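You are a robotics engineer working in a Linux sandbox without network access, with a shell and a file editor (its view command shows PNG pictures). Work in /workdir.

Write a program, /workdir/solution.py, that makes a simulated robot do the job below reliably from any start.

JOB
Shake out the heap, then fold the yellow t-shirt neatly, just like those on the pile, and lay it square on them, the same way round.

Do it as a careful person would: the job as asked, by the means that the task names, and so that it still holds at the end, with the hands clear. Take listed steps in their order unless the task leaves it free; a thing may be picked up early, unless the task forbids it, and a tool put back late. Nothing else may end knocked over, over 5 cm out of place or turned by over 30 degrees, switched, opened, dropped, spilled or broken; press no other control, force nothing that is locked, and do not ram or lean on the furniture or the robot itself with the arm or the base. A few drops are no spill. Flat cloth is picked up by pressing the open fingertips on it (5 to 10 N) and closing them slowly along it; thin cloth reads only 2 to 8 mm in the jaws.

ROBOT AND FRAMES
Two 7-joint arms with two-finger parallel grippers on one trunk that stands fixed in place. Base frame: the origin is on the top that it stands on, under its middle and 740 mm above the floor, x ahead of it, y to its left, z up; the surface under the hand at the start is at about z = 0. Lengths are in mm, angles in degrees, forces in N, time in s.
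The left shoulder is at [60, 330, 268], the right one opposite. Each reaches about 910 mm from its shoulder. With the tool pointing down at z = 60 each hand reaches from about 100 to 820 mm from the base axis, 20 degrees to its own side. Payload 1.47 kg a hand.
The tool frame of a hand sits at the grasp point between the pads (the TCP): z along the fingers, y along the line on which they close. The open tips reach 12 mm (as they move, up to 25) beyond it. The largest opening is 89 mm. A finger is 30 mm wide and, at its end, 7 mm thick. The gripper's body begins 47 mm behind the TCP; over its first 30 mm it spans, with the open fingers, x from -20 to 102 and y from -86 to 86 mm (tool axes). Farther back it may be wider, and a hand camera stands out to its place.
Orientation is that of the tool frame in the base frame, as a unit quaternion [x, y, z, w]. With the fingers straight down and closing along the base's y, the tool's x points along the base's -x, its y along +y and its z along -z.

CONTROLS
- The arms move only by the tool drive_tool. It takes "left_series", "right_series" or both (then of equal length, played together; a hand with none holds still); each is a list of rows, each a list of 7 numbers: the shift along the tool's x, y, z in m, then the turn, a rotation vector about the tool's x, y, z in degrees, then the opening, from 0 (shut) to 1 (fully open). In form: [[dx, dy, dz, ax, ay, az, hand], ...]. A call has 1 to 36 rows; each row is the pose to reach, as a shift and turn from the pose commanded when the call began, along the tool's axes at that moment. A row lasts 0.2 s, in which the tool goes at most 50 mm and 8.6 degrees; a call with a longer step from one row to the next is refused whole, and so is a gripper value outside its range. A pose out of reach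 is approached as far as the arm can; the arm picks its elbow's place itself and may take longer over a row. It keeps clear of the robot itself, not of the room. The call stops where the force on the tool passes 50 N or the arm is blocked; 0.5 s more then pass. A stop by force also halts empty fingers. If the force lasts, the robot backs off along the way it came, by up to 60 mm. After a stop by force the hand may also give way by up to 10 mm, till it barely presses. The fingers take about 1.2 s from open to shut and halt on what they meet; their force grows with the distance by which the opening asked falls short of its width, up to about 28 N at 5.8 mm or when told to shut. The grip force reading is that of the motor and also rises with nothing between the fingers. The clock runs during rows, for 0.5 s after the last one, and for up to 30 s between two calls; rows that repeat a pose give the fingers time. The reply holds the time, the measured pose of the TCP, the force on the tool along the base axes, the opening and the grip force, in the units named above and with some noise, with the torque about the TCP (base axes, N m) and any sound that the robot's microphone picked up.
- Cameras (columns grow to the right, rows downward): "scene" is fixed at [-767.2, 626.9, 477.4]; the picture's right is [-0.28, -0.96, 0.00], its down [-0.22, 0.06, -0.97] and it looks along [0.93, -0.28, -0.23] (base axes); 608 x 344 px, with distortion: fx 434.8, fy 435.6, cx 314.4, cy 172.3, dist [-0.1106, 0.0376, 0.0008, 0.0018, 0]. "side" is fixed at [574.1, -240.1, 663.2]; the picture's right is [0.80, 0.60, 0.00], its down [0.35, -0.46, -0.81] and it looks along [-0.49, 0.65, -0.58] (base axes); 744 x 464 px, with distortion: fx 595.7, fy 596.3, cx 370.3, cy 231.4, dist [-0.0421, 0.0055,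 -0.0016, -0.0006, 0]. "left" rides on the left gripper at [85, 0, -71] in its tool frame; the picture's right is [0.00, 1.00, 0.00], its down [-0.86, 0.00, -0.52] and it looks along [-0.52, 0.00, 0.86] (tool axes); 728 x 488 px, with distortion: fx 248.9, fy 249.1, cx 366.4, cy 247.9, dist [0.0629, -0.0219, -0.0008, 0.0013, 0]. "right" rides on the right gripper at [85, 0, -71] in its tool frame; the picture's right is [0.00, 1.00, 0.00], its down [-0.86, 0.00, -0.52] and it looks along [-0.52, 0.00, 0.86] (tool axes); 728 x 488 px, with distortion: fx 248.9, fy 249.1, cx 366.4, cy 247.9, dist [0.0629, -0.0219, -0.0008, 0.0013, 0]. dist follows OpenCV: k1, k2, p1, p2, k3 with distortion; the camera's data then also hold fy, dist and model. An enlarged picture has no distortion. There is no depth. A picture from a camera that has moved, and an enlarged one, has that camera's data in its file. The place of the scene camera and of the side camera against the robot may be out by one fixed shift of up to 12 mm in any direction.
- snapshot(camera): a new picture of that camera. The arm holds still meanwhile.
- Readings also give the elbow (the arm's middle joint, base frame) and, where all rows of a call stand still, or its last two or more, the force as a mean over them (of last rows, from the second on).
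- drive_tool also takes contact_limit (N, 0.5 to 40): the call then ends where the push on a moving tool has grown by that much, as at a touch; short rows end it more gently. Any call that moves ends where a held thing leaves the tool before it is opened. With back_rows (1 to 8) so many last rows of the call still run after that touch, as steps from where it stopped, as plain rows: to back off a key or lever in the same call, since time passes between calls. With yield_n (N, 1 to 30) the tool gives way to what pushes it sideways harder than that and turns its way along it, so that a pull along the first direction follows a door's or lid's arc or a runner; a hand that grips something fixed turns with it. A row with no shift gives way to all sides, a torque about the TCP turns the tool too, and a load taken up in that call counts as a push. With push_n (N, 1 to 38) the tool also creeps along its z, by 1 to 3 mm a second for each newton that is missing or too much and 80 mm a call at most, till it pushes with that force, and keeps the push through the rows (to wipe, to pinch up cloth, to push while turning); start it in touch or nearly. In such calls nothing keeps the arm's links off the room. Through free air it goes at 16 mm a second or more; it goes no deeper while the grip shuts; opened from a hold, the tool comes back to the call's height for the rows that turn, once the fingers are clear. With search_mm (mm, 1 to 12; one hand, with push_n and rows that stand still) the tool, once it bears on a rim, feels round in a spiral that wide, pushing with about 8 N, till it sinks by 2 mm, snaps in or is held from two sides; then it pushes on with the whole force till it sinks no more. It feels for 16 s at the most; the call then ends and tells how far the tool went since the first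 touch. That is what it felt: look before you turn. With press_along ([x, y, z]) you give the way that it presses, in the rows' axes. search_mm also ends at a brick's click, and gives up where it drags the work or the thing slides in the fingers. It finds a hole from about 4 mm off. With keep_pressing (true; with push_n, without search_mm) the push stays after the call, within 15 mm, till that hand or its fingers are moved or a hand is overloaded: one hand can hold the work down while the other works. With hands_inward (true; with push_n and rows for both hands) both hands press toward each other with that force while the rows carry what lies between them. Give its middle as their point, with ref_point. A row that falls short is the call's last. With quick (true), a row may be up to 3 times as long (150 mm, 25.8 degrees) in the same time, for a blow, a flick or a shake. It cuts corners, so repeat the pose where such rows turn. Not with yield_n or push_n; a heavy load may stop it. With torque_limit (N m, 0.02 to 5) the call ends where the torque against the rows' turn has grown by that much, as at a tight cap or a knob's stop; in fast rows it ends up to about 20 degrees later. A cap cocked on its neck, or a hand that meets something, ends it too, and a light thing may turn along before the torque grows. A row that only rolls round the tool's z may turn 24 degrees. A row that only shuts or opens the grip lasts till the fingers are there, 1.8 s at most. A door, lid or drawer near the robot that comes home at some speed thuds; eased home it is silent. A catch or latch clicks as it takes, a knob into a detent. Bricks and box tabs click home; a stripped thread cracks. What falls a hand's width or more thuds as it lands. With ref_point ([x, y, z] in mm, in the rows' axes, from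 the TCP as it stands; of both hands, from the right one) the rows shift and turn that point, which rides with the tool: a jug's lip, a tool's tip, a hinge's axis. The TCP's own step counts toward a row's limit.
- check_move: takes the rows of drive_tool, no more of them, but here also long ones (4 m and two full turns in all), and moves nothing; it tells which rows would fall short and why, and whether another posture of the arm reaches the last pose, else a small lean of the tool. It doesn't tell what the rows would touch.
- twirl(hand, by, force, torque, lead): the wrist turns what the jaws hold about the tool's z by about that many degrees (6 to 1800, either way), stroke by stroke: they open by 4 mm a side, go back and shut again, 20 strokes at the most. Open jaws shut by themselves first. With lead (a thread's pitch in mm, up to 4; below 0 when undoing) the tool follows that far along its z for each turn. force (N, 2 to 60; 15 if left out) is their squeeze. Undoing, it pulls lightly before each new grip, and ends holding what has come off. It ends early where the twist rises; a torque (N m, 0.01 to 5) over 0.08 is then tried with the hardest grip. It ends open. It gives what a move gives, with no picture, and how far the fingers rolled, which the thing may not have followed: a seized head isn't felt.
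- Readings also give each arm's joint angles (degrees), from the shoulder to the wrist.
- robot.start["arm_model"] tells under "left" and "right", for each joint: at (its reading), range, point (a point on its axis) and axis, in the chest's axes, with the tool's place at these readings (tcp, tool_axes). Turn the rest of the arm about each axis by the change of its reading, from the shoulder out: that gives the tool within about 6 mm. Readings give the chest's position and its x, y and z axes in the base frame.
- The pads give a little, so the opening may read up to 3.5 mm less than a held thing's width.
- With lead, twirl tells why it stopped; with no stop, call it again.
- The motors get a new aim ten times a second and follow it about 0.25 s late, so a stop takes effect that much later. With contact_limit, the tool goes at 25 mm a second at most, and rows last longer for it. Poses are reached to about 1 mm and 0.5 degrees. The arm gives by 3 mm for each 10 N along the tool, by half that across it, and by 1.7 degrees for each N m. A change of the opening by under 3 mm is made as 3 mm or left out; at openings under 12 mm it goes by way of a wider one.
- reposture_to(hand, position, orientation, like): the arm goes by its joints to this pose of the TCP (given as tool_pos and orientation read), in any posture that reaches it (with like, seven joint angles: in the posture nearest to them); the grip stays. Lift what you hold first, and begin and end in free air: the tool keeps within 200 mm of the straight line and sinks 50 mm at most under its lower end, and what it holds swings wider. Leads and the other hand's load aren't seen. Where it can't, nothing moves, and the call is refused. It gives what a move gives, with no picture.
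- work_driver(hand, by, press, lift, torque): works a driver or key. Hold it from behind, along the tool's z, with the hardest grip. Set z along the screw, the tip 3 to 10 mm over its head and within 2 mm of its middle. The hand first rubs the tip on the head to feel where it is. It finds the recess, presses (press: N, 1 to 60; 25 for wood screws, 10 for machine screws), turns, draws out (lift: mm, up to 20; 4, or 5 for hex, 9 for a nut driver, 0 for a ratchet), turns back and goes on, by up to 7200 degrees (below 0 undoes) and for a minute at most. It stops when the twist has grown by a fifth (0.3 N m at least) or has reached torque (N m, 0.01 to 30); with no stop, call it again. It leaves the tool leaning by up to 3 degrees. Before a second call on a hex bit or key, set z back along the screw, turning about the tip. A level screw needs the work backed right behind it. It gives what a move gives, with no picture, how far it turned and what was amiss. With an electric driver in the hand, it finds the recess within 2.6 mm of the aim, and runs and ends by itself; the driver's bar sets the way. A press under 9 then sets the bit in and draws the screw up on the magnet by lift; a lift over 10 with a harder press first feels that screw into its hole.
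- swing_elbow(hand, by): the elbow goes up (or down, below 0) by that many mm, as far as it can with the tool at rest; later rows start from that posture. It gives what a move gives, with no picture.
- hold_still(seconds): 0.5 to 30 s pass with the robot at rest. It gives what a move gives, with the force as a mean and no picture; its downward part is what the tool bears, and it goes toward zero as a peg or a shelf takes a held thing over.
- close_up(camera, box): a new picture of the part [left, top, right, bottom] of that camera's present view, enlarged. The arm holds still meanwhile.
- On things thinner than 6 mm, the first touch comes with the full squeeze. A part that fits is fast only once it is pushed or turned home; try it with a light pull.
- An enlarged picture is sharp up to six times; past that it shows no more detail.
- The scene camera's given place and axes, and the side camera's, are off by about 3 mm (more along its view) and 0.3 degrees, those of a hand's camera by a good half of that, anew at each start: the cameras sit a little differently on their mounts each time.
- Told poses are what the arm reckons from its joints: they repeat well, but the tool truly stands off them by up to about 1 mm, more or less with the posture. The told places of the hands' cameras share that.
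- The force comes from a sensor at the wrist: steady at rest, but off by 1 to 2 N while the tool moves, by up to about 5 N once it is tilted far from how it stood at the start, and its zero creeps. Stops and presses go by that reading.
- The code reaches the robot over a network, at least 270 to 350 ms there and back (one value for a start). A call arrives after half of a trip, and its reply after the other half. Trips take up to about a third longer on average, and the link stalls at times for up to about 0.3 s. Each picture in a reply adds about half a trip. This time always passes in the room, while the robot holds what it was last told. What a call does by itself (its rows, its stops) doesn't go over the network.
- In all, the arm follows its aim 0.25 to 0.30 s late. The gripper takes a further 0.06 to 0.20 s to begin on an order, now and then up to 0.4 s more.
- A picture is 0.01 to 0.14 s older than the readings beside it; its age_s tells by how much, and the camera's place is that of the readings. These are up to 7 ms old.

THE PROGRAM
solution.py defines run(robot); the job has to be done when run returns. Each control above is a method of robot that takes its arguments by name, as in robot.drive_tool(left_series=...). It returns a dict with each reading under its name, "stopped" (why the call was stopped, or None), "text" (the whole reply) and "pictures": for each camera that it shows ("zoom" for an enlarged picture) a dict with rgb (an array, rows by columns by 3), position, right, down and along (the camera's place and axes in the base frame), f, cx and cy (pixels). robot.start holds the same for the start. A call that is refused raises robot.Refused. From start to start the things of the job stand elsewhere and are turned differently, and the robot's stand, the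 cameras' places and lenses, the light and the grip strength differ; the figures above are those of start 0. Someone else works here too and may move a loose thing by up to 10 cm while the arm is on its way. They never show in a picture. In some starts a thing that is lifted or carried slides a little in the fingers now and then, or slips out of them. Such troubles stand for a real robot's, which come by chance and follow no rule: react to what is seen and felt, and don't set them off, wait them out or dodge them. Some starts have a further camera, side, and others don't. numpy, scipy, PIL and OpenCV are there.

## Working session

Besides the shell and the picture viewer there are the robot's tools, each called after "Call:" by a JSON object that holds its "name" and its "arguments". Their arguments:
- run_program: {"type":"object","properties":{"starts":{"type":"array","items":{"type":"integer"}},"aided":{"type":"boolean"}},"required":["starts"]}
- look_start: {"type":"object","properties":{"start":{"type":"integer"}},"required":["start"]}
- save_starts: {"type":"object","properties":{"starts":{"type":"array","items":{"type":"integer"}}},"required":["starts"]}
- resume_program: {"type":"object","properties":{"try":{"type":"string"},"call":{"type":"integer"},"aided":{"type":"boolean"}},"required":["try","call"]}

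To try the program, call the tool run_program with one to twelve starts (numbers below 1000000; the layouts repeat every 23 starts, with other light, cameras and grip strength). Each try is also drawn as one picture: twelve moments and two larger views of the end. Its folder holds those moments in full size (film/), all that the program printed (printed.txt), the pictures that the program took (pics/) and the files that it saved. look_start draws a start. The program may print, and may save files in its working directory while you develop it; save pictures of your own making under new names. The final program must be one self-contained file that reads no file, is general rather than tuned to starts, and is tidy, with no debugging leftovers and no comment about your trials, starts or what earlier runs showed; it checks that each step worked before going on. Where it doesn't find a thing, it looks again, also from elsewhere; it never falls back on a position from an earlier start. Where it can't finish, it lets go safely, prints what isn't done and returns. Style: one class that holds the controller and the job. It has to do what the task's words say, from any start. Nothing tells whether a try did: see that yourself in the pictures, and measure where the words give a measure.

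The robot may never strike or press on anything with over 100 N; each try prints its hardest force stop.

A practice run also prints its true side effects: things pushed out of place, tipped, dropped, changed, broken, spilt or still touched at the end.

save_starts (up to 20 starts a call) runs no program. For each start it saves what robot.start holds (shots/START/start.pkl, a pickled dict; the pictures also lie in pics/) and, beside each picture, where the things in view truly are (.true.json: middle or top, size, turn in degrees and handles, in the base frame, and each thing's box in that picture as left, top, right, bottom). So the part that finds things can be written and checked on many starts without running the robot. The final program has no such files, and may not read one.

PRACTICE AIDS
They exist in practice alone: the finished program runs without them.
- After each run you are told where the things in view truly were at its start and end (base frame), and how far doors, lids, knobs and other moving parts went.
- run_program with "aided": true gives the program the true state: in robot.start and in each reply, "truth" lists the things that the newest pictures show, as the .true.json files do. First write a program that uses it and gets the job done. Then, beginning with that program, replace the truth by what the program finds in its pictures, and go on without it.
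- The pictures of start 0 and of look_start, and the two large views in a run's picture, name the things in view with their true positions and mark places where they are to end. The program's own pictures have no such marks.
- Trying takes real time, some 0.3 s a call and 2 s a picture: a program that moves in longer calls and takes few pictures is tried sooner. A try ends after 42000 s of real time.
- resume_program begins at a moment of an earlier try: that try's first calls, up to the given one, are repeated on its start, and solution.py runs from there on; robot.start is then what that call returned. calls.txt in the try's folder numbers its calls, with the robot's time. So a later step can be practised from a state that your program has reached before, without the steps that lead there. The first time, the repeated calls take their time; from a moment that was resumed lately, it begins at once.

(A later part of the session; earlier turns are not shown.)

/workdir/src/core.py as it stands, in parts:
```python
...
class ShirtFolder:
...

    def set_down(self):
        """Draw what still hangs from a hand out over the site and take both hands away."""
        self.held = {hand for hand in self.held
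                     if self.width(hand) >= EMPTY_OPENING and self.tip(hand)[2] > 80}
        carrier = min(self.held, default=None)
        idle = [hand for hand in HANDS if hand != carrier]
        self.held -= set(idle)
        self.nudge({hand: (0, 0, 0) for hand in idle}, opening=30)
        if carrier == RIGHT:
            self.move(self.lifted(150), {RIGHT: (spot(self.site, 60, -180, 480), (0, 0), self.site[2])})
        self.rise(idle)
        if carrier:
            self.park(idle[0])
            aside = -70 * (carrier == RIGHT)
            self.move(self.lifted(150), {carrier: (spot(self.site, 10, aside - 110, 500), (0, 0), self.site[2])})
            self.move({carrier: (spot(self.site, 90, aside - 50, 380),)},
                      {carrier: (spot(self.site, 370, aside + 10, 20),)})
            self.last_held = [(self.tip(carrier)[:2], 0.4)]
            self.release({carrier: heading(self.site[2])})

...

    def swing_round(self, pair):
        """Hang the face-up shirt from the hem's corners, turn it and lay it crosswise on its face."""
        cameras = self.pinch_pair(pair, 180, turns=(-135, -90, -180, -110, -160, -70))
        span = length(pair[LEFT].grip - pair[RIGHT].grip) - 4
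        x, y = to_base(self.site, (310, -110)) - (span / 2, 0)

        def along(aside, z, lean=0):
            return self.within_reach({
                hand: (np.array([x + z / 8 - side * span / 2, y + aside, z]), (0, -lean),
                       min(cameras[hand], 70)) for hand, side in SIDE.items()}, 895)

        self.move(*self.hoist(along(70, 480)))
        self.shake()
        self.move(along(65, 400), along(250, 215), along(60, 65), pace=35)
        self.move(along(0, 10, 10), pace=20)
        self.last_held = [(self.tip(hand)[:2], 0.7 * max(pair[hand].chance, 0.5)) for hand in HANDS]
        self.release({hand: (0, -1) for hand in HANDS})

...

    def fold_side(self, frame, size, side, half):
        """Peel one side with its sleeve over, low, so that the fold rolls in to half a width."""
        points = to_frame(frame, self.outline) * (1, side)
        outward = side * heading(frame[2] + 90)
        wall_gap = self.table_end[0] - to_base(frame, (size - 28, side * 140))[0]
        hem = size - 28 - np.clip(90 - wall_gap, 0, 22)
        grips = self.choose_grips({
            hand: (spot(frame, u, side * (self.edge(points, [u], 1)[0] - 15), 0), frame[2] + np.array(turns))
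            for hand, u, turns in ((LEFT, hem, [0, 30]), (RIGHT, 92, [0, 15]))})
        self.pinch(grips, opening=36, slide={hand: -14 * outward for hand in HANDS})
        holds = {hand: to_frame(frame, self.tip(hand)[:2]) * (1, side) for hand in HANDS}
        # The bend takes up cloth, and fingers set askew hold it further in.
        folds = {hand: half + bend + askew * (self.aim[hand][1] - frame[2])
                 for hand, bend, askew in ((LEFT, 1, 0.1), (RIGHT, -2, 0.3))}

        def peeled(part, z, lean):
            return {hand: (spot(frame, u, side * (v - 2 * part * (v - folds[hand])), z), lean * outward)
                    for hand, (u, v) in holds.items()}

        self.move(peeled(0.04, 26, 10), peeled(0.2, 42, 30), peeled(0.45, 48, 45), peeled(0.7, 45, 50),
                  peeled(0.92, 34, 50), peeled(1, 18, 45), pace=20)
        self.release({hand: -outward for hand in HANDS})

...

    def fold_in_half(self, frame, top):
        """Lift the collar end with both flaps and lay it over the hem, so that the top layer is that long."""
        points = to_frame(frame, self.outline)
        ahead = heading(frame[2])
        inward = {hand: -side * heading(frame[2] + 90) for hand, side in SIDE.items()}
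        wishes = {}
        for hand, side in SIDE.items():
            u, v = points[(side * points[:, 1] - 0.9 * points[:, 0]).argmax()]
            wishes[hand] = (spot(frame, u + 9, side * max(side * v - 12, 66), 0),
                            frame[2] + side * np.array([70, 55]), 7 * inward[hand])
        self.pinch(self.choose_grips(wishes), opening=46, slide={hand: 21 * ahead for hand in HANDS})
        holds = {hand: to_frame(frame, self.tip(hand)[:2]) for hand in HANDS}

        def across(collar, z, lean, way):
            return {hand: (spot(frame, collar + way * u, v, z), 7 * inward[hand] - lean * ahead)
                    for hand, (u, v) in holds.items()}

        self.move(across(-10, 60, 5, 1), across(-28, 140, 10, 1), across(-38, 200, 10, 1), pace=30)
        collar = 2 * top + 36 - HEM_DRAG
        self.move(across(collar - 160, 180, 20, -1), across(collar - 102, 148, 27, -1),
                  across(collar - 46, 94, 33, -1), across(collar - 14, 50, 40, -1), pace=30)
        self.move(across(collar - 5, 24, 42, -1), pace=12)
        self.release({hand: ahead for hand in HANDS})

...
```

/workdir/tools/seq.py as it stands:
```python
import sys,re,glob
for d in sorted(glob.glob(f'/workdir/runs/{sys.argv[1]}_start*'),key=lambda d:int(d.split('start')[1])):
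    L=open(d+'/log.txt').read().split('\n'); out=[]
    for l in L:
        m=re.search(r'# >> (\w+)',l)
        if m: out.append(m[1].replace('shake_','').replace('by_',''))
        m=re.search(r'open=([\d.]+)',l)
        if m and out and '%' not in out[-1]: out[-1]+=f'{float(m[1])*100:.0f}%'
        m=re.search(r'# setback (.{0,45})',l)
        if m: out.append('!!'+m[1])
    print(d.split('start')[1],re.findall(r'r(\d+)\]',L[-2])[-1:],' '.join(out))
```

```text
truly, at the end (base frame, mm): yellow t-shirt middle [353.0, 474.0, 54.0], its own corners (two of the hem, then the upper outer ends) [[450.0, 545.0, 56.0], [430.0, 390.0, 49.0], [377.0, 482.0, 50.0], [358.0, 517.0, 55.0]], the middle of its top edge [461.0, 483.0, 43.0], 27% lying open; brown carton back top flap middle [386.0, -365.0, 11.0], turned to 0.0 degrees (shut 90.0, open 0.0); brown carton back wall middle [295.0, -365.0, 11.0], turned to 178.0 degrees (shut 90.0, open 0.0); brown carton front top flap middle [386.0, -205.0, 2.0], turned to 0.0 degrees (shut 90.0, open 0.0); brown carton left top flap middle [382.0, -175.0, 8.0], turned to 0.0 degrees (shut 90.0, open 0.0); brown carton left wall middle [295.0, -175.0, 8.0], turned to 2.0 degrees (shut 90.0, open 0.0); brown carton back bottom flap middle [204.0, -365.0, 11.0], turned to 0.0 degrees (shut 90.0, open 0.0); brown carton front bottom flap middle [204.0, -205.0, 2.0], turned to 0.0 degrees (shut 90.0, open 0.0); brown carton left bottom flap middle [207.0, -175.0, 8.0], turned to 0.0 degrees (shut 90.0, open 0.0); folded yellow t-shirt middle [369.0, 474.0, 31.0], turned -89.0 degrees; folded yellow t-shirt middle [375.0, 474.0, 10.0], turned -89.0 degrees; address label middle [495.0, -10.0, 75.0], turned -90.0 degrees; label feeder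 middle [521.0, -10.0, 38.0], turned -90.0 degrees
truly, parts that move: brown carton left top flap turns from 90 (shut) to 0 (open) degrees: 0 at the start, 0 to 0 on the way, 0 at the end; brown carton front top flap turns from 90 (shut) to 0 (open) degrees: 0 at the start, 0 to 0 on the way, 0 at the end; brown carton left wall turns from 90 (shut) to 0 (open) degrees: 2 at the start, 2 to 2 on the way, 2 at the end; brown carton back top flap turns from 90 (shut) to 0 (open) degrees: 0 at the start, 0 to 0 on the way, 0 at the end; brown carton back wall turns from 90 (shut) to 0 (open) degrees: 178 at the start, 178 to 178 on the way, 178 at the end; brown carton back bottom flap turns from 90 (shut) to 0 (open) degrees: 0 at the start, 0 to 0 on the way, 0 at the end; brown carton front bottom flap turns from 90 (shut) to 0 (open) degrees: 0 at the start, 0 to 0 on the way, 0 at the end; brown carton left bottom flap turns from 90 (shut) to 0 (open) degrees: 0 at the start, 0 to 0 on the way, 0 at the end
The shirt lies folded on the pile.

start 238: the program ran to its end; ended at 1207 s after 448 calls; force stops 0; side effects: none; picture: runs/049_start238/film.png
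truly, at the start (base frame, mm): yellow t-shirt middle [315.0, 195.0, 28.0], its own corners (two of the hem, then the upper outer ends) [[254.0, 219.0, 2.0], [273.0, 129.0, 2.0], [301.0, 99.0, 1.0], [279.0, 281.0, 1.0]], the middle of its top edge [412.0, 164.0, 2.0], 20% lying open; address label middle [495.0, -10.0, 75.0], turned -90.0 degrees; label feeder middle [521.0, -10.0, 38.0], turned -90.0 degrees; folded yellow t-shirt middle [246.0, 481.0, 31.0], turned -94.0 degrees; folded yellow t-shirt middle [251.0, 477.0, 10.0], turned -94.0 degrees; brown carton left top flap middle [382.0, -175.0, 8.0], turned to 0.0 degrees (shut 90.0, open 0.0); brown carton left wall middle [295.0, -175.0, 8.0], turned to 2.0 degrees (shut 90.0, open 0.0); brown carton front top flap middle [386.0, -205.0, 2.0], turned to 0.0 degrees (shut 90.0, open 0.0)
truly, at the end (base frame, mm): yellow t-shirt middle [305.0, 143.0, 23.0], its own corners (two of the hem, then the upper outer ends) [[335.0, 82.0, 34.0], [451.0, 182.0, 2.0], [378.0, 150.0, 16.0], [313.0, 200.0, 6.0]], the middle of its top edge [329.0, 59.0, 30.0], 24% lying open; brown carton back top flap middle [386.0, -365.0, 11.0], turned to 0.0 degrees (shut 90.0, open 0.0); brown carton back wall middle [295.0, -365.0, 11.0], turned to 178.0 degrees (shut 90.0, open 0.0); brown carton front top flap middle [386.0, -205.0, 2.0], turned to 0.0 degrees (shut 90.0, open 0.0); brown carton middle [295.0, -205.0, 2.0], turned -90.0 degrees; brown carton left top flap middle [382.0, -175.0, 8.0], turned to 0.0 degrees (shut 90.0, open 0.0); brown carton left wall middle [295.0, -175.0, 8.0], turned to 2.0 degrees (shut 90.0, open 0.0); brown carton back bottom flap middle [204.0, -365.0, 11.0], turned to 0.0 degrees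 (shut 90.0, open 0.0); brown carton front bottom flap middle [204.0, -205.0, 2.0], turned to 0.0 degrees (shut 90.0, open 0.0); brown carton left bottom flap middle [207.0, -175.0, 8.0], turned to 0.0 degrees (shut 90.0, open 0.0); address label middle [495.0, -10.0, 75.0], turned -90.0 degrees; label feeder middle [521.0, -10.0, 38.0], turned -90.0 degrees
truly, parts that move: brown carton left top flap turns from 90 (shut) to 0 (open) degrees: 0 at the start, 0 to 0 on the way, 0 at the end; brown carton left wall turns from 90 (shut) to 0 (open) degrees: 2 at the start, 2 to 2 on the way, 2 at the end; brown carton front top flap turns from 90 (shut) to 0 (open) degrees: 0 at the start, 0 to 0 on the way, 0 at the end; brown carton back top flap turns from 90 (shut) to 0 (open) degrees: 0 at the start, 0 to 0 on the way, 0 at the end; brown carton back wall turns from 90 (shut) to 0 (open) degrees: 178 at the start, 178 to 178 on the way, 178 at the end; brown carton back bottom flap turns from 90 (shut) to 0 (open) degrees: 0 at the start, 0 to 0 on the way, 0 at the end; brown carton front bottom flap turns from 90 (shut) to 0 (open) degrees: 0 at the start, 0 to 0 on the way, 0 at the end; brown carton left bottom flap turns from 90 (shut) to 0 (open) degrees: 0 at the start, 0 to 0 on the way, 0 at the end
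Setback: the hands would meet.
Setback: the shirt does not lie square on the pile.
KeyError: 'cap'

start 240: the program ran to its end; ended at 1275 s after 478 calls; force stops 0; side effects: none; picture: runs/049_start240/film.png
truly, at the start (base frame, mm): yellow t-shirt middle [305.0, 305.0, 28.0], its own corners (two of the hem, then the upper outer ends) [[241.0, 320.0, 2.0], [274.0, 234.0, 2.0], [306.0, 208.0, 1.0], [257.0, 385.0, 1.0]], the middle of its top edge [406.0, 288.0, 2.0], 20% lying open; address label middle [495.0, 90.0, 75.0], turned -90.0 degrees; folded yellow t-shirt middle [177.0, 584.0, 31.0], turned -96.0 degrees; label feeder middle [521.0, 90.0, 38.0], turned -90.0 degrees; folded yellow t-shirt middle [181.0, 578.0, 10.0], turned -96.0 degrees; brown carton left top flap middle [382.0, -75.0, 8.0], turned to 0.0 degrees (shut 90.0, open 0.0); brown carton left wall middle [295.0, -75.0, 8.0], turned to 2.0 degrees (shut 90.0, open 0.0); brown carton front top flap middle [386.0, -105.0, 2.0], turned to 0.0 degrees (shut 90.0, open 0.0); brown carton middle [295.0, -105.0, 2.0], turned -90.0 degrees; brown carton left bottom flap middle [208.0, -75.0, 8.0], turned to 0.0 degrees (shut 90.0, open 0.0); brown carton front bottom flap middle [204.0, -105.0, 2.0], turned to 0.0 degrees (shut 90.0, open 0.0)
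truly, at the end (base frame, mm): yellow t-shirt middle [160.0, 588.0, 52.0], its own corners (two of the hem, then the upper outer ends) [[251.0, 606.0, 49.0], [193.0, 504.0, 56.0], [185.0, 541.0, 47.0], [185.0, 592.0, 46.0]], the middle of its top edge [280.0, 577.0, 44.0], 29% lying open; brown carton back top flap middle [386.0, -265.0, 11.0], turned to 0.0 degrees (shut 90.0, open 0.0); brown carton back wall middle [295.0, -265.0, 11.0], turned to 178.0 degrees (shut 90.0, open 0.0); brown carton back bottom flap middle [204.0, -265.0, 11.0], turned to 0.0 degrees (shut 90.0, open 0.0); folded yellow t-shirt middle [180.0, 583.0, 31.0], turned -97.0 degrees; brown carton front top flap middle [386.0, -105.0, 2.0], turned to 0.0 degrees (shut 90.0, open 0.0); brown carton middle [295.0, -105.0, 2.0], turned -90.0 degrees; brown carton left top flap middle [382.0, -75.0, 8.0], turned to 0.0 degrees (shut 90.0, open 0.0); brown carton left wall middle [295.0, -75.0, 8.0], turned to 2.0 degrees (shut 90.0, open 0.0); folded yellow t-shirt middle [183.0, 577.0, 10.0], turned -97.0 degrees; brown carton front bottom flap middle [204.0, -105.0, 2.0], turned to 0.0 degrees (shut 90.0, open 0.0); brown carton left bottom flap middle [208.0, -75.0, 8.0], turned to 0.0 degrees (shut 90.0, open 0.0)
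truly, parts that move: brown carton left top flap turns from 90 (shut) to 0 (open) degrees: 0 at the start, 0 to 0 on the way, 0 at the end; brown carton left wall turns from 90 (shut) to 0 (open) degrees: 2 at the start, 2 to 2 on the way, 2 at the end; brown carton front top flap turns from 90 (shut) to 0 (open) degrees: 0 at the start, 0 to 0 on the way, 0 at the end; brown carton left bottom flap turns from 90 (shut) to 0 (open) degrees: 0 at the start, 0 to 0 on the way, 0 at the end; brown carton front bottom flap turns from 90 (shut) to 0 (open) degrees: 0 at the start, 0 to 0 on the way, 0 at the end; brown carton back top flap turns from 90 (shut) to 0 (open) degrees: 0 at the start, 0 to 0 on the way, 0 at the end; brown carton back wall turns from 90 (shut) to 0 (open) degrees: 178 at the start, 178 to 178 on the way, 178 at the end; brown carton back bottom flap turns from 90 (shut) to 0 (open) degrees: 0 at the start, 0 to 0 on the way, 0 at the end
Setback: a side did not fold in straight.
Setback: the cloth slipped from the right hand.
The shirt lies folded on the pile.

start 242: the program ran to its end; ended at 644 s after 260 calls; force stops 0; side effects: none; picture: runs/049_start242/film.png
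truly, at the start (base frame, mm): yellow t-shirt middle [233.0, 98.0, 28.0], its own corners (two of the hem, then the upper outer ends) [[170.0, 114.0, 2.0], [200.0, 28.0, 2.0], [232.0, 1.0, 1.0], [187.0, 179.0, 1.0]], the middle of its top edge [333.0, 80.0, 2.0], 20% lying open; folded yellow t-shirt middle [371.0, 363.0, 31.0], turned -82.0 degrees; address label middle [495.0, -110.0, 75.0], turned -90.0 degrees; folded yellow t-shirt middle [377.0, 368.0, 10.0], turned -82.0 degrees; label feeder middle [521.0, -110.0, 38.0], turned -90.0 degrees
truly, at the end (base frame, mm): yellow t-shirt middle [356.0, 365.0, 54.0], its own corners (two of the hem, then the upper outer ends) [[415.0, 467.0, 49.0], [420.0, 316.0, 59.0], [378.0, 335.0, 54.0], [362.0, 384.0, 50.0]], the middle of its top edge [475.0, 384.0, 43.0], 27% lying open; brown carton left top flap middle [382.0, -275.0, 8.0], turned to 0.0 degrees (shut 90.0, open 0.0); brown carton left wall middle [295.0, -275.0, 8.0], turned to 2.0 degrees (shut 90.0, open 0.0); brown carton front top flap middle [386.0, -305.0, 2.0], turned to 0.0 degrees (shut 90.0, open 0.0); brown carton middle [295.0, -305.0, 2.0], turned -90.0 degrees; address label middle [495.0, -110.0, 75.0], turned -90.0 degrees; brown carton left bottom flap middle [207.0, -275.0, 8.0], turned to 0.0 degrees (shut 90.0, open 0.0); brown carton front bottom flap middle [204.0, -305.0, 2.0], turned to 0.0 degrees (shut 90.0, open 0.0); brown carton back top flap middle [386.0, -465.0, 11.0], turned to 0.0 degrees (shut 90.0, open 0.0); brown carton back wall middle [295.0, -465.0, 11.0], turned to 178.0 degrees (shut 90.0, open 0.0); folded yellow t-shirt middle [373.0, 365.0, 31.0], turned -82.0 degrees; brown carton back bottom flap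 middle [203.0, -465.0, 11.0], turned to 0.0 degrees (shut 90.0, open 0.0); label feeder middle [521.0, -110.0, 38.0], turned -90.0 degrees; folded yellow t-shirt middle [380.0, 370.0, 10.0], turned -82.0 degrees
truly, parts that move: brown carton left top flap turns from 90 (shut) to 0 (open) degrees: 0 at the start, 0 to 0 on the way, 0 at the end; brown carton left wall turns from 90 (shut) to 0 (open) degrees: 2 at the start, 2 to 2 on the way, 2 at the end; brown carton front top flap turns from 90 (shut) to 0 (open) degrees: 0 at the start, 0 to 0 on the way, 0 at the end; brown carton left bottom flap turns from 90 (shut) to 0 (open) degrees: 0 at the start, 0 to 0 on the way, 0 at the end; brown carton front bottom flap turns from 90 (shut) to 0 (open) degrees: 0 at the start, 0 to 0 on the way, 0 at the end; brown carton back top flap turns from 90 (shut) to 0 (open) degrees: 0 at the start, 0 to 0 on the way, 0 at the end; brown carton back wall turns from 90 (shut) to 0 (open) degrees: 178 at the start, 178 to 178 on the way, 178 at the end; brown carton back bottom flap turns from 90 (shut) to 0 (open) degrees: 0 at the start, 0 to 0 on the way, 0 at the end
Setback: the left hand cannot turn that far.
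Setback: the left hand cannot turn that far.
Setback: the left hand cannot turn that far.
The shirt lies folded on the pile.

start 243: the program ran to its end; ended at 608 s after 227 calls; force stops 0; side effects: none; picture: runs/049_start243/film.png
truly, at the start (base frame, mm): yellow t-shirt middle [323.0, 189.0, 28.0], its own corners (two of the hem, then the upper outer ends) [[258.0, 198.0, 2.0], [298.0, 116.0, 2.0], [331.0, 93.0, 1.0], [268.0, 265.0, 1.0]], the middle of its top edge [424.0, 181.0, 2.0], 20% lying open; address label middle [495.0, -10.0, 75.0], turned -90.0 degrees; folded yellow t-shirt middle [251.0, 484.0, 31.0], turned -95.0 degrees; folded yellow t-shirt middle [255.0, 479.0, 10.0], turned -95.0 degrees; label feeder middle [521.0, -10.0, 38.0], turned -90.0 degrees; brown carton left top flap middle [382.0, -175.0, 8.0], turned to 0.0 degrees (shut 90.0, open 0.0); brown carton left wall middle [295.0, -175.0, 8.0], turned to 2.0 degrees (shut 90.0, open 0.0)
truly, at the end (base frame, mm): yellow t-shirt middle [238.0, 487.0, 53.0], its own corners (two of the hem, then the upper outer ends) [[334.0, 533.0, 48.0], [286.0, 438.0, 55.0], [283.0, 469.0, 46.0], [254.0, 539.0, 54.0]], the middle of its top edge [357.0, 489.0, 43.0], 29% lying open; brown carton back top flap middle [386.0, -365.0, 11.0], turned to 0.0 degrees (shut 90.0, open 0.0); brown carton back wall middle [295.0, -365.0, 11.0], turned to 178.0 degrees (shut 90.0, open 0.0); brown carton front top flap middle [386.0, -205.0, 2.0], turned to 0.0 degrees (shut 90.0, open 0.0); brown carton middle [295.0, -205.0, 2.0], turned -90.0 degrees; brown carton left top flap middle [382.0, -175.0, 8.0], turned to 0.0 degrees (shut 90.0, open 0.0); brown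 carton left wall middle [295.0, -175.0, 8.0], turned to 2.0 degrees (shut 90.0, open 0.0); brown carton back bottom flap middle [204.0, -365.0, 11.0], turned to 0.0 degrees (shut 90.0, open 0.0); brown carton front bottom flap middle [204.0, -205.0, 2.0], turned to 0.0 degrees (shut 90.0, open 0.0); brown carton left bottom flap middle [208.0, -175.0, 8.0], turned to 0.0 degrees (shut 90.0, open 0.0); folded yellow t-shirt middle [259.0, 483.0, 31.0], turned -95.0 degrees; folded yellow t-shirt middle [263.0, 478.0, 10.0], turned -95.0 degrees; address label middle [495.0, -10.0, 75.0], turned -90.0 degrees; label feeder middle [521.0, -10.0, 38.0], turned -90.0 degrees
truly, parts that move: brown carton left top flap turns from 90 (shut) to 0 (open) degrees: 0 at the start, 0 to 0 on the way, 0 at the end; brown carton left wall turns from 90 (shut) to 0 (open) degrees: 2 at the start, 2 to 2 on the way, 2 at the end; brown carton back top flap turns from 90 (shut) to 0 (open) degrees: 0 at the start, 0 to 0 on the way, 0 at the end; brown carton back wall turns from 90 (shut) to 0 (open) degrees: 178 at the start, 178 to 178 on the way, 178 at the end; brown carton front top flap turns from 90 (shut) to 0 (open) degrees: 0 at the start, 0 to 0 on the way, 0 at the end; brown carton back bottom flap turns from 90 (shut) to 0 (open) degrees: 0 at the start, 0 to 0 on the way, 0 at the end; brown carton front bottom flap turns from 90 (shut) to 0 (open) degrees: 0 at the start, 0 to 0 on the way, 0 at the end; brown carton left bottom flap turns from 90 (shut) to 0 (open) degrees: 0 at the start, 0 to 0 on the way, 0 at the end
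The shirt lies folded on the pile.

start 244: the program ran to its end; ended at 1037 s after 383 calls; force stops 0; side effects: none; picture: runs/049_start244/film.png
truly, at the start (base frame, mm): yellow t-shirt middle [220.0, 157.0, 28.0], its own corners (two of the hem, then the upper outer ends) [[159.0, 181.0, 2.0], [178.0, 92.0, 2.0], [206.0, 61.0, 1.0], [184.0, 243.0, 1.0]], the middle of its top edge [317.0, 126.0, 2.0], 20% lying open; brown carton back top flap middle [386.0, -415.0, 11.0], turned to 0.0 degrees (shut 90.0, open 0.0); brown carton front top flap middle [386.0, -255.0, 2.0], turned to 0.0 degrees (shut 90.0, open 0.0); brown carton left top flap middle [382.0, -225.0, 8.0], turned to 0.0 degrees (shut 90.0, open 0.0); address label middle [495.0, -60.0, 75.0], turned -90.0 degrees; label feeder middle [521.0, -60.0, 38.0], turned -90.0 degrees; brown carton back wall middle [295.0, -415.0, 11.0], turned to 178.0 degrees (shut 90.0, open 0.0); brown carton middle [295.0, -255.0, 2.0], turned -90.0 degrees; brown carton left wall middle [295.0, -225.0, 8.0], turned to 2.0 degrees (shut 90.0, open 0.0); folded yellow t-shirt middle [251.0, 435.0, 31.0], turned -96.0 degrees; folded yellow t-shirt middle [255.0, 429.0, 10.0], turned -96.0 degrees; brown carton back bottom flap middle [204.0, -415.0, 11.0], turned to 0.0 degrees (shut 90.0, open 0.0); brown carton left bottom flap middle [208.0, -225.0, 8.0], turned to 0.0 degrees (shut 90.0, open 0.0); brown carton front bottom flap middle [204.0, -255.0, 2.0], turned to 0.0 degrees (shut 90.0, open 0.0)
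truly, at the end (base frame, mm): yellow t-shirt middle [457.0, 210.0, 10.0], its own corners (two of the hem, then the upper outer ends) [[535.0, 74.0, 10.0], [302.0, 66.0, 2.0], [299.0, 229.0, 5.0], [570.0, 290.0, 1.0]], the middle of its top edge [490.0, 143.0, 3.0], 49% lying open; brown carton left top flap middle [382.0, -225.0, 8.0], turned to 0.0 degrees (shut 90.0, open 0.0); brown carton front top flap middle [386.0, -255.0, 2.0], turned to 0.0 degrees (shut 90.0, open 0.0); brown carton left wall middle [295.0, -225.0, 8.0], turned to 2.0 degrees (shut 90.0, open 0.0); brown carton middle [295.0, -255.0, 2.0], turned -90.0 degrees; brown carton back top flap middle [386.0, -415.0, 11.0], turned to 0.0 degrees (shut 90.0, open 0.0); brown carton back wall middle [295.0, -415.0, 11.0], turned to 178.0 degrees (shut 90.0, open 0.0); brown carton left bottom flap middle [208.0, -225.0, 8.0], turned to 0.0 degrees (shut 90.0, open 0.0); brown carton front bottom flap middle [204.0, -255.0, 2.0], turned to 0.0 degrees (shut 90.0, open 0.0); brown carton back bottom flap middle [204.0, -415.0, 11.0], turned to 0.0 degrees (shut 90.0, open 0.0); address label middle [495.0, -60.0, 75.0], turned -90.0 degrees; label feeder middle [521.0, -60.0, 38.0], turned -90.0 degrees
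truly, parts that move: brown carton back top flap turns from 90 (shut) to 0 (open) degrees: 0 at the start, 0 to 0 on the way, 0 at the end; brown carton front top flap turns from 90 (shut) to 0 (open) degrees: 0 at the start, 0 to 0 on the way, 0 at the end; brown carton left top flap turns from 90 (shut) to 0 (open) degrees: 0 at the start, 0 to 0 on the way, 0 at the end; brown carton back wall turns from 90 (shut) to 0 (open) degrees: 178 at the start, 178 to 178 on the way, 178 at the end; brown carton left wall turns from 90 (shut) to 0 (open) degrees: 2 at the start, 2 to 2 on the way, 2 at the end; brown carton back bottom flap turns from 90 (shut) to 0 (open) degrees: 0 at the start, 0 to 0 on the way, 0 at the end; brown carton left bottom flap turns from 90 (shut) to 0 (open) degrees: 0 at the start, 0 to 0 on the way, 0 at the end; brown carton front bottom flap turns from 90 (shut) to 0 (open) degrees: 0 at the start, 0 to 0 on the way, 0 at the end
Setback: stopped in row 1 (left hand): the held thing left the tool; the commanded pose is now the measured one.
Setback: the shirt is not folded like those on the pile.
KeyError: 'cap'

start 245: the program ran to its end; ended at 574 s after 228 calls; force stops 0; side effects: none; picture: runs/049_start245/film.png
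truly, at the start (base frame, mm): yellow t-shirt middle [226.0, 111.0, 28.0], its own corners (two of the hem, then the upper outer ends) [[163.0, 128.0, 2.0], [193.0, 41.0, 2.0], [224.0, 14.0, 1.0], [181.0, 193.0, 1.0]], the middle of its top edge [326.0, 92.0, 2.0], 20% lying open; address label middle [495.0, -110.0, 75.0], turned -90.0 degrees; folded yellow t-shirt middle [325.0, 370.0, 31.0], turned -87.0 degrees; folded yellow t-shirt middle [332.0, 372.0, 10.0], turned -87.0 degrees; label feeder middle [521.0, -110.0, 38.0], turned -90.0 degrees
truly, at the end (base frame, mm): yellow t-shirt middle [316.0, 372.0, 52.0], its own corners (two of the hem, then the upper outer ends) [[377.0, 434.0, 51.0], [382.0, 342.0, 51.0], [358.0, 348.0, 54.0], [368.0, 371.0, 57.0]], the middle of its top edge [427.0, 381.0, 43.0], 29% lying open; brown carton left top flap middle [382.0, -275.0, 8.0], turned to 0.0 degrees (shut 90.0, open 0.0); brown carton left wall middle [295.0, -275.0, 8.0], turned to 2.0 degrees (shut 90.0, open 0.0); brown carton front top flap middle [386.0, -305.0, 2.0], turned to 0.0 degrees (shut 90.0, open 0.0); brown carton middle [295.0, -305.0, 2.0], turned -90.0 degrees; address label middle [495.0, -110.0, 75.0], turned -90.0 degrees; brown carton left bottom flap middle [207.0, -275.0, 8.0], turned to 0.0 degrees (shut 90.0, open 0.0); brown carton front bottom flap middle [204.0, -305.0, 2.0], turned to 0.0 degrees (shut 90.0, open 0.0); brown carton back top flap middle [386.0, -465.0, 11.0], turned to 0.0 degrees (shut 90.0, open 0.0); brown carton back wall middle [295.0, -465.0, 11.0], turned to 178.0 degrees (shut 90.0, open 0.0); folded yellow t-shirt middle [325.0, 370.0, 31.0], turned -88.0 degrees; brown carton back bottom flap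 middle [203.0, -465.0, 11.0], turned to 0.0 degrees (shut 90.0, open 0.0); label feeder middle [521.0, -110.0, 38.0], turned -90.0 degrees; folded yellow t-shirt middle [332.0, 371.0, 10.0], turned -88.0 degrees
truly, parts that move: brown carton left top flap turns from 90 (shut) to 0 (open) degrees: 0 at the start, 0 to 0 on the way, 0 at the end; brown carton left wall turns from 90 (shut) to 0 (open) degrees: 2 at the start, 2 to 2 on the way, 2 at the end; brown carton front top flap turns from 90 (shut) to 0 (open) degrees: 0 at the start, 0 to 0 on the way, 0 at the end; brown carton left bottom flap turns from 90 (shut) to 0 (open) degrees: 0 at the start, 0 to 0 on the way, 0 at the end; brown carton front bottom flap turns from 90 (shut) to 0 (open) degrees: 0 at the start, 0 to 0 on the way, 0 at the end; brown carton back top flap turns from 90 (shut) to 0 (open) degrees: 0 at the start, 0 to 0 on the way, 0 at the end; brown carton back wall turns from 90 (shut) to 0 (open) degrees: 178 at the start, 178 to 178 on the way, 178 at the end; brown carton back bottom flap turns from 90 (shut) to 0 (open) degrees: 0 at the start, 0 to 0 on the way, 0 at the end
The shirt lies folded on the pile.

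start 247: the program ran to its end; ended at 1209 s after 446 calls; force stops 0; side effects: none; picture: runs/049_start247/film.png
truly, at the start (base frame, mm): yellow t-shirt middle [261.0, 304.0, 28.0], its own corners (two of the hem, then the upper outer ends) [[196.0, 300.0, 2.0], [251.0, 227.0, 2.0], [289.0, 211.0, 1.0], [193.0, 367.0, 1.0]], the middle of its top edge [363.0, 316.0, 2.0], 20% lying open; address label middle [495.0, 90.0, 75.0], turned -90.0 degrees; label feeder middle [521.0, 90.0, 38.0], turned -90.0 degrees; folded yellow t-shirt middle [329.0, 574.0, 31.0], turned -80.0 degrees; folded yellow t-shirt middle [335.0, 579.0, 10.0], turned -80.0 degrees; brown carton left top flap middle [382.0, -75.0, 8.0], turned to 0.0 degrees (shut 90.0, open 0.0); brown carton front top flap middle [386.0, -105.0, 2.0], turned to 0.0 degrees (shut 90.0, open 0.0); brown carton left wall middle [295.0, -75.0, 8.0], turned to 2.0 degrees (shut 90.0, open 0.0); brown carton middle [295.0, -105.0, 2.0], turned -90.0 degrees; brown carton left bottom flap middle [208.0, -75.0, 8.0], turned to 0.0 degrees (shut 90.0, open 0.0); brown carton front bottom flap middle [204.0, -105.0, 2.0], turned to 0.0 degrees (shut 90.0, open 0.0)
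truly, at the end (base frame, mm): yellow t-shirt middle [428.0, 296.0, 7.0], its own corners (two of the hem, then the upper outer ends) [[602.0, 418.0, 27.0], [617.0, 278.0, 7.0], [344.0, 198.0, 21.0], [315.0, 316.0, 18.0]], the middle of its top edge [247.0, 223.0, 2.0], 49% lying open; brown carton back top flap middle [386.0, -265.0, 11.0], turned to 0.0 degrees (shut 90.0, open 0.0); brown carton back wall middle [295.0, -265.0, 11.0], turned to 178.0 degrees (shut 90.0, open 0.0); brown carton back bottom flap middle [204.0, -265.0, 11.0], turned to 0.0 degrees (shut 90.0, open 0.0); brown carton front top flap middle [386.0, -105.0, 2.0], turned to 0.0 degrees (shut 90.0, open 0.0); brown carton middle [295.0, -105.0, 2.0], turned -90.0 degrees; brown carton left top flap middle [382.0, -75.0, 8.0], turned to 0.0 degrees (shut 90.0, open 0.0); brown carton left wall middle [295.0, -75.0, 8.0], turned to 2.0 degrees (shut 90.0, open 0.0); brown carton front bottom flap middle [204.0, -105.0, 2.0], turned to 0.0 degrees (shut 90.0, open 0.0); address label middle [495.0, 90.0, 75.0], turned -90.0 degrees; brown carton left bottom flap middle [208.0, -75.0, 8.0], turned to 0.0 degrees (shut 90.0, open 0.0); label feeder middle [521.0, 90.0, 38.0], turned -90.0 degrees
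truly, parts that move: brown carton left top flap turns from 90 (shut) to 0 (open) degrees: 0 at the start, 0 to 0 on the way, 0 at the end; brown carton front top flap turns from 90 (shut) to 0 (open) degrees: 0 at the start, 0 to 0 on the way, 0 at the end; brown carton left wall turns from 90 (shut) to 0 (open) degrees: 2 at the start, 2 to 2 on the way, 2 at the end; brown carton left bottom flap turns from 90 (shut) to 0 (open) degrees: 0 at the start, 0 to 0 on the way, 0 at the end; brown carton front bottom flap turns from 90 (shut) to 0 (open) degrees: 0 at the start, 0 to 0 on the way, 0 at the end; brown carton back top flap turns from 90 (shut) to 0 (open) degrees: 0 at the start, 0 to 0 on the way, 0 at the end; brown carton back wall turns from 90 (shut) to 0 (open) degrees: 178 at the start, 178 to 178 on the way, 178 at the end; brown carton back bottom flap turns from 90 (shut) to 0 (open) degrees: 0 at the start, 0 to 0 on the way, 0 at the end
Setback: no room for the right arm.
Setback: the shirt does not lie square on the pile.
Setback: the hands would meet.
KeyError: 'cap'

start 249: the program ran to its end; ended at 1140 s after 430 calls; force stops 0; side effects: none; picture: runs/049_start249/film.png
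truly, at the start (base frame, mm): yellow t-shirt middle [341.0, 138.0, 28.0], its own corners (two of the hem, then the upper outer ends) [[282.0, 166.0, 2.0], [295.0, 75.0, 2.0], [321.0, 43.0, 1.0], [312.0, 226.0, 1.0]], the middle of its top edge [436.0, 100.0, 2.0], 20% lying open; address label middle [495.0, -110.0, 75.0], turned -90.0 degrees; folded yellow t-shirt middle [367.0, 390.0, 31.0], turned -88.0 degrees; folded yellow t-shirt middle [374.0, 390.0, 10.0], turned -88.0 degrees; label feeder middle [521.0, -110.0, 38.0], turned -90.0 degrees; brown carton left top flap middle [382.0, -275.0, 8.0], turned to 0.0 degrees (shut 90.0, open 0.0)
truly, at the end (base frame, mm): yellow t-shirt middle [357.0, 116.0, 13.0], its own corners (two of the hem, then the upper outer ends) [[339.0, -147.0, 13.0], [497.0, 8.0, 2.0], [401.0, 263.0, 5.0], [350.0, 162.0, 1.0]], the middle of its top edge [261.0, 276.0, 8.0], 45% lying open; brown carton left top flap middle [382.0, -275.0, 8.0], turned to 0.0 degrees (shut 90.0, open 0.0); brown carton left wall middle [295.0, -275.0, 8.0], turned to 2.0 degrees (shut 90.0, open 0.0); brown carton front top flap middle [386.0, -305.0, 2.0], turned to 0.0 degrees (shut 90.0, open 0.0); brown carton middle [295.0, -305.0, 2.0], turned -90.0 degrees; address label middle [495.0, -110.0, 75.0], turned -90.0 degrees; brown carton left bottom flap middle [207.0, -275.0, 8.0], turned to 0.0 degrees (shut 90.0, open 0.0); brown carton front bottom flap middle [204.0, -305.0, 2.0], turned to 0.0 degrees (shut 90.0, open 0.0); brown carton back top flap middle [386.0, -465.0, 11.0], turned to 0.0 degrees (shut 90.0, open 0.0); brown carton back wall middle [295.0, -465.0, 11.0], turned to 178.0 degrees (shut 90.0, open 0.0); brown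 carton right wall middle [295.0, -495.0, 5.0], turned to 2.0 degrees (shut 90.0, open 0.0); brown carton back bottom flap middle [203.0, -465.0, 11.0], turned to 0.0 degrees (shut 90.0, open 0.0); label feeder middle [521.0, -110.0, 38.0], turned -90.0 degrees; brown carton right bottom flap middle [207.0, -495.0, 5.0], turned to -0.0 degrees (shut 90.0, open 0.0)
truly, parts that move: brown carton left top flap turns from 90 (shut) to 0 (open) degrees: 0 at the start, 0 to 0 on the way, 0 at the end; brown carton left wall turns from 90 (shut) to 0 (open) degrees: 2 at the start, 2 to 2 on the way, 2 at the end; brown carton front top flap turns from 90 (shut) to 0 (open) degrees: 0 at the start, 0 to 0 on the way, 0 at the end; brown carton left bottom flap turns from 90 (shut) to 0 (open) degrees: 0 at the start, 0 to 0 on the way, 0 at the end; brown carton front bottom flap turns from 90 (shut) to 0 (open) degrees: 0 at the start, 0 to 0 on the way, 0 at the end; brown carton back top flap turns from 90 (shut) to 0 (open) degrees: 0 at the start, 0 to 0 on the way, 0 at the end; brown carton back wall turns from 90 (shut) to 0 (open) degrees: 178 at the start, 178 to 178 on the way, 178 at the end; brown carton right wall turns from 90 (shut) to 0 (open) degrees: 2 at the start, 2 to 2 on the way, 2 at the end
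Setback: a hand met something on its way down.
Setback: the shirt does not lie square on the pile.
KeyError: 'cap'
```

```bash
cd /workdir; python3 tools/seq.py 049 | sed 's/fold_side/S/g;s/fold_in_half/H/g;s/corner/c/g;s/pair/p/g;s/swing_round/sw/g;s/0%//g;s/set_down/sd/g' | cut -c1-420; for d in runs/049_start*; do grep -H "# package\|# placed" $d/log.txt | sed 's/runs.049_start//;s/.log.txt:\[[^]]*\] #//;s/frame=//'; done
```

```text
230 ['6895'] heap c p p hem S S pat H stack pat
232 ['15655'] heap p p hem sw hem p hem S S pat H !!the shirt is not folded like those on the pil sd c c p p c p c p p hem S S pat H !!the hands would meet  sd
233 ['10466'] heap c p p hem sw hem p p hem S S pat H stack pat
237 ['11470'] heap c p p hem p hem p hem sw hem S S pat H stack pat
238 ['16110'] heap c p p p sw hem p hem S S pat H !!the hands would meet  sd p sw hem hem p hem p hem S S pat H stack pat !!the shirt does not lie square on the pile  sd take_back heap
240 ['16764'] heap c p p p hem S S !!a side did not fold in straight  sd c p p p hem p sw hem p hem !!the cloth slipped from the right hand  sd p hem p hem S S pat H stack pat
242 ['9625'] heap !!the left hand cannot turn that far  sd !!the left hand cannot turn that far  sd !!the left hand cannot turn that far  sd heap c p p hem p p hem S S pat H stack pat
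243 ['9203'] heap c p p p hem p hem S S pat H stack pat
244 ['15660'] heap p !!stopped in row 1 (left hand): the held thing  sd c p p hem p sw hem S S pat H !!the shirt is not folded like those on the pil sd c p hem sw hem p hem p p sw
245 ['8913'] heap c p hem sw hem p hem S S pat H stack pat
247 ['16329'] heap c p hem sw hem p hem !!no room for the right arm  sd hem S S pat H stack pat !!the shirt does not lie square on the pile  sd take_back heap c p sw c p p p hem S S pat H !!the hands would meet  sd
249 ['15837'] heap c p p p p hem sw !!a hand met something on its way down  sd c p hem p hem p hem S S pat H stack pat !!the shirt does not lie square on the pile  sd take_back heap c p c c p
230 package [448,326,7] size=[236,184] mark=[-15,-9,1] length=0.7 width=0.2 jut=0.4 fill=0.6 middle=0.5 turn=0.1
230 placed jut=[[7,9],[3,12]] shift=[4,-2] turn=1.5
232 package [388,193,18] size=[197,179] mark=[-21,-2,-11] length=1.2 width=0.1 jut=0.4 fill=0.0 middle=0.1 turn=1.0
233 package [410,72,17] size=[228,182] mark=[-15,-1,-2] length=0.2 width=0.0 jut=0.2 fill=0.4 middle=0.0 turn=0.2
233 placed jut=[[8,13],[2,5]] shift=[3,4] turn=6.3
237 package [414,202,22] size=[214,188] mark=[-24,-16,-3] length=0.4 width=0.4 jut=0.1 fill=0.6 middle=0.9 turn=0.3
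237 placed jut=[[-2,6],[-2,12]] shift=[-2,3] turn=5.4
238 package [418,203,17] size=[216,197] mark=[-17,-1,-6] length=0.3 width=0.9 jut=0.3 fill=0.5 middle=0.0 turn=0.6
238 placed jut=[[6,26],[5,27]] shift=[1,-2] turn=-0.4
240 package [448,292,16] size=[225,184] mark=[-12,-2,1] length=0.1 width=0.1 jut=0.1 fill=0.5 middle=0.1 turn=0.1
240 placed jut=[[-1,12],[8,4]] shift=[-4,2] turn=-0.1
242 package [388,91,21] size=[225,171] mark=[-12,-10,-5] length=0.1 width=0.5 jut=0.3 fill=0.4 middle=0.6 turn=0.5
242 placed jut=[[6,11],[3,-2]] shift=[1,4] turn=4.8
243 package [421,186,21] size=[219,187] mark=[-14,-7,1] length=0.1 width=0.3 jut=0.2 fill=0.4 middle=0.4 turn=0.1
243 placed jut=[[3,7],[-1,11]] shift=[1,4] turn=4.1
244 package [425,139,35] size=[221,201] mark=[-18,6,4] length=0.1 width=1.0 jut=0.2 fill=0.7 middle=0.3 turn=0.4
245 package [410,84,21] size=[227,183] mark=[-11,-10,-7] length=0.2 width=0.1 jut=0.2 fill=0.5 middle=0.5 turn=0.6
245 placed jut=[[4,16],[2,9]] shift=[2,7] turn=7.9
247 package [423,283,28] size=[212,188] mark=[-18,-5,-7] length=0.6 width=0.3 jut=0.1 fill=0.4 middle=0.3 turn=0.7
247 placed jut=[[3,25],[-2,23]] shift=[1,7] turn=8.6
249 package [429,103,7] size=[227,200] mark=[-6,-3,-9] length=0.3 width=1.0 jut=0.1 fill=0.5 middle=0.2 turn=0.8
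249 placed jut=[[7,22],[-3,15]] shift=[5,8] turn=4.7
```

```bash
cd /workdir; cat > tools/ends2.py <<'E'
import sys,re,cv2,glob,numpy as np
# package and end view of each stacking
ims=[]
for d in sorted(glob.glob(f'/workdir/runs/{sys.argv[1]}_start*')):
    if len(sys.argv)>2 and d.split('start')[1] not in sys.argv[2].split(','): continue
    L=open(d+'/log.txt').read(); wy=int(re.search(r'survey end=\[\d+,(\d+)',L)[1]); px,py=map(int,re.search(r'pile=\(\[(\d+),(\d+)',L).groups())
    def crop(f,x,y,top):
        im=cv2.copyMakeBorder(cv2.imread(f),200,200,200,200,0); r,c=729-x+200,top-y+200; im=np.ascontiguousarray(im[r-150:r+150,c-150:c+150]); cv2.putText(im,d.split('start')[1],(2,14),0,0.5,(0,0,200),1); return im
    for f in sorted(glob.glob(d+'/v*_end.jpg')):
        k=int(f.split('/v')[1][:2]); tag=f'v{k-1:02d}_look'; x,y=map(int,re.search(r'package frame=\[(\d+),(-?\d+)',L[L.index('# look '+tag):]).groups())
        ims.append(np.vstack([crop(f'{d}/{tag}.jpg',x,y,wy-51),crop(f,px,py,wy+19)]))
n=min(len(ims),5 if len(ims)<=10 else 6)
while len(ims)%n: ims.append(ims[0]*0)
cv2.imwrite('/workdir/viz/a.jpg',np.vstack([np.hstack(ims[i:i+n]) for i in range(0,len(ims),n)]),[1,92])
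E
python3 tools/ends2.py 049
```

```text
(no output)
```

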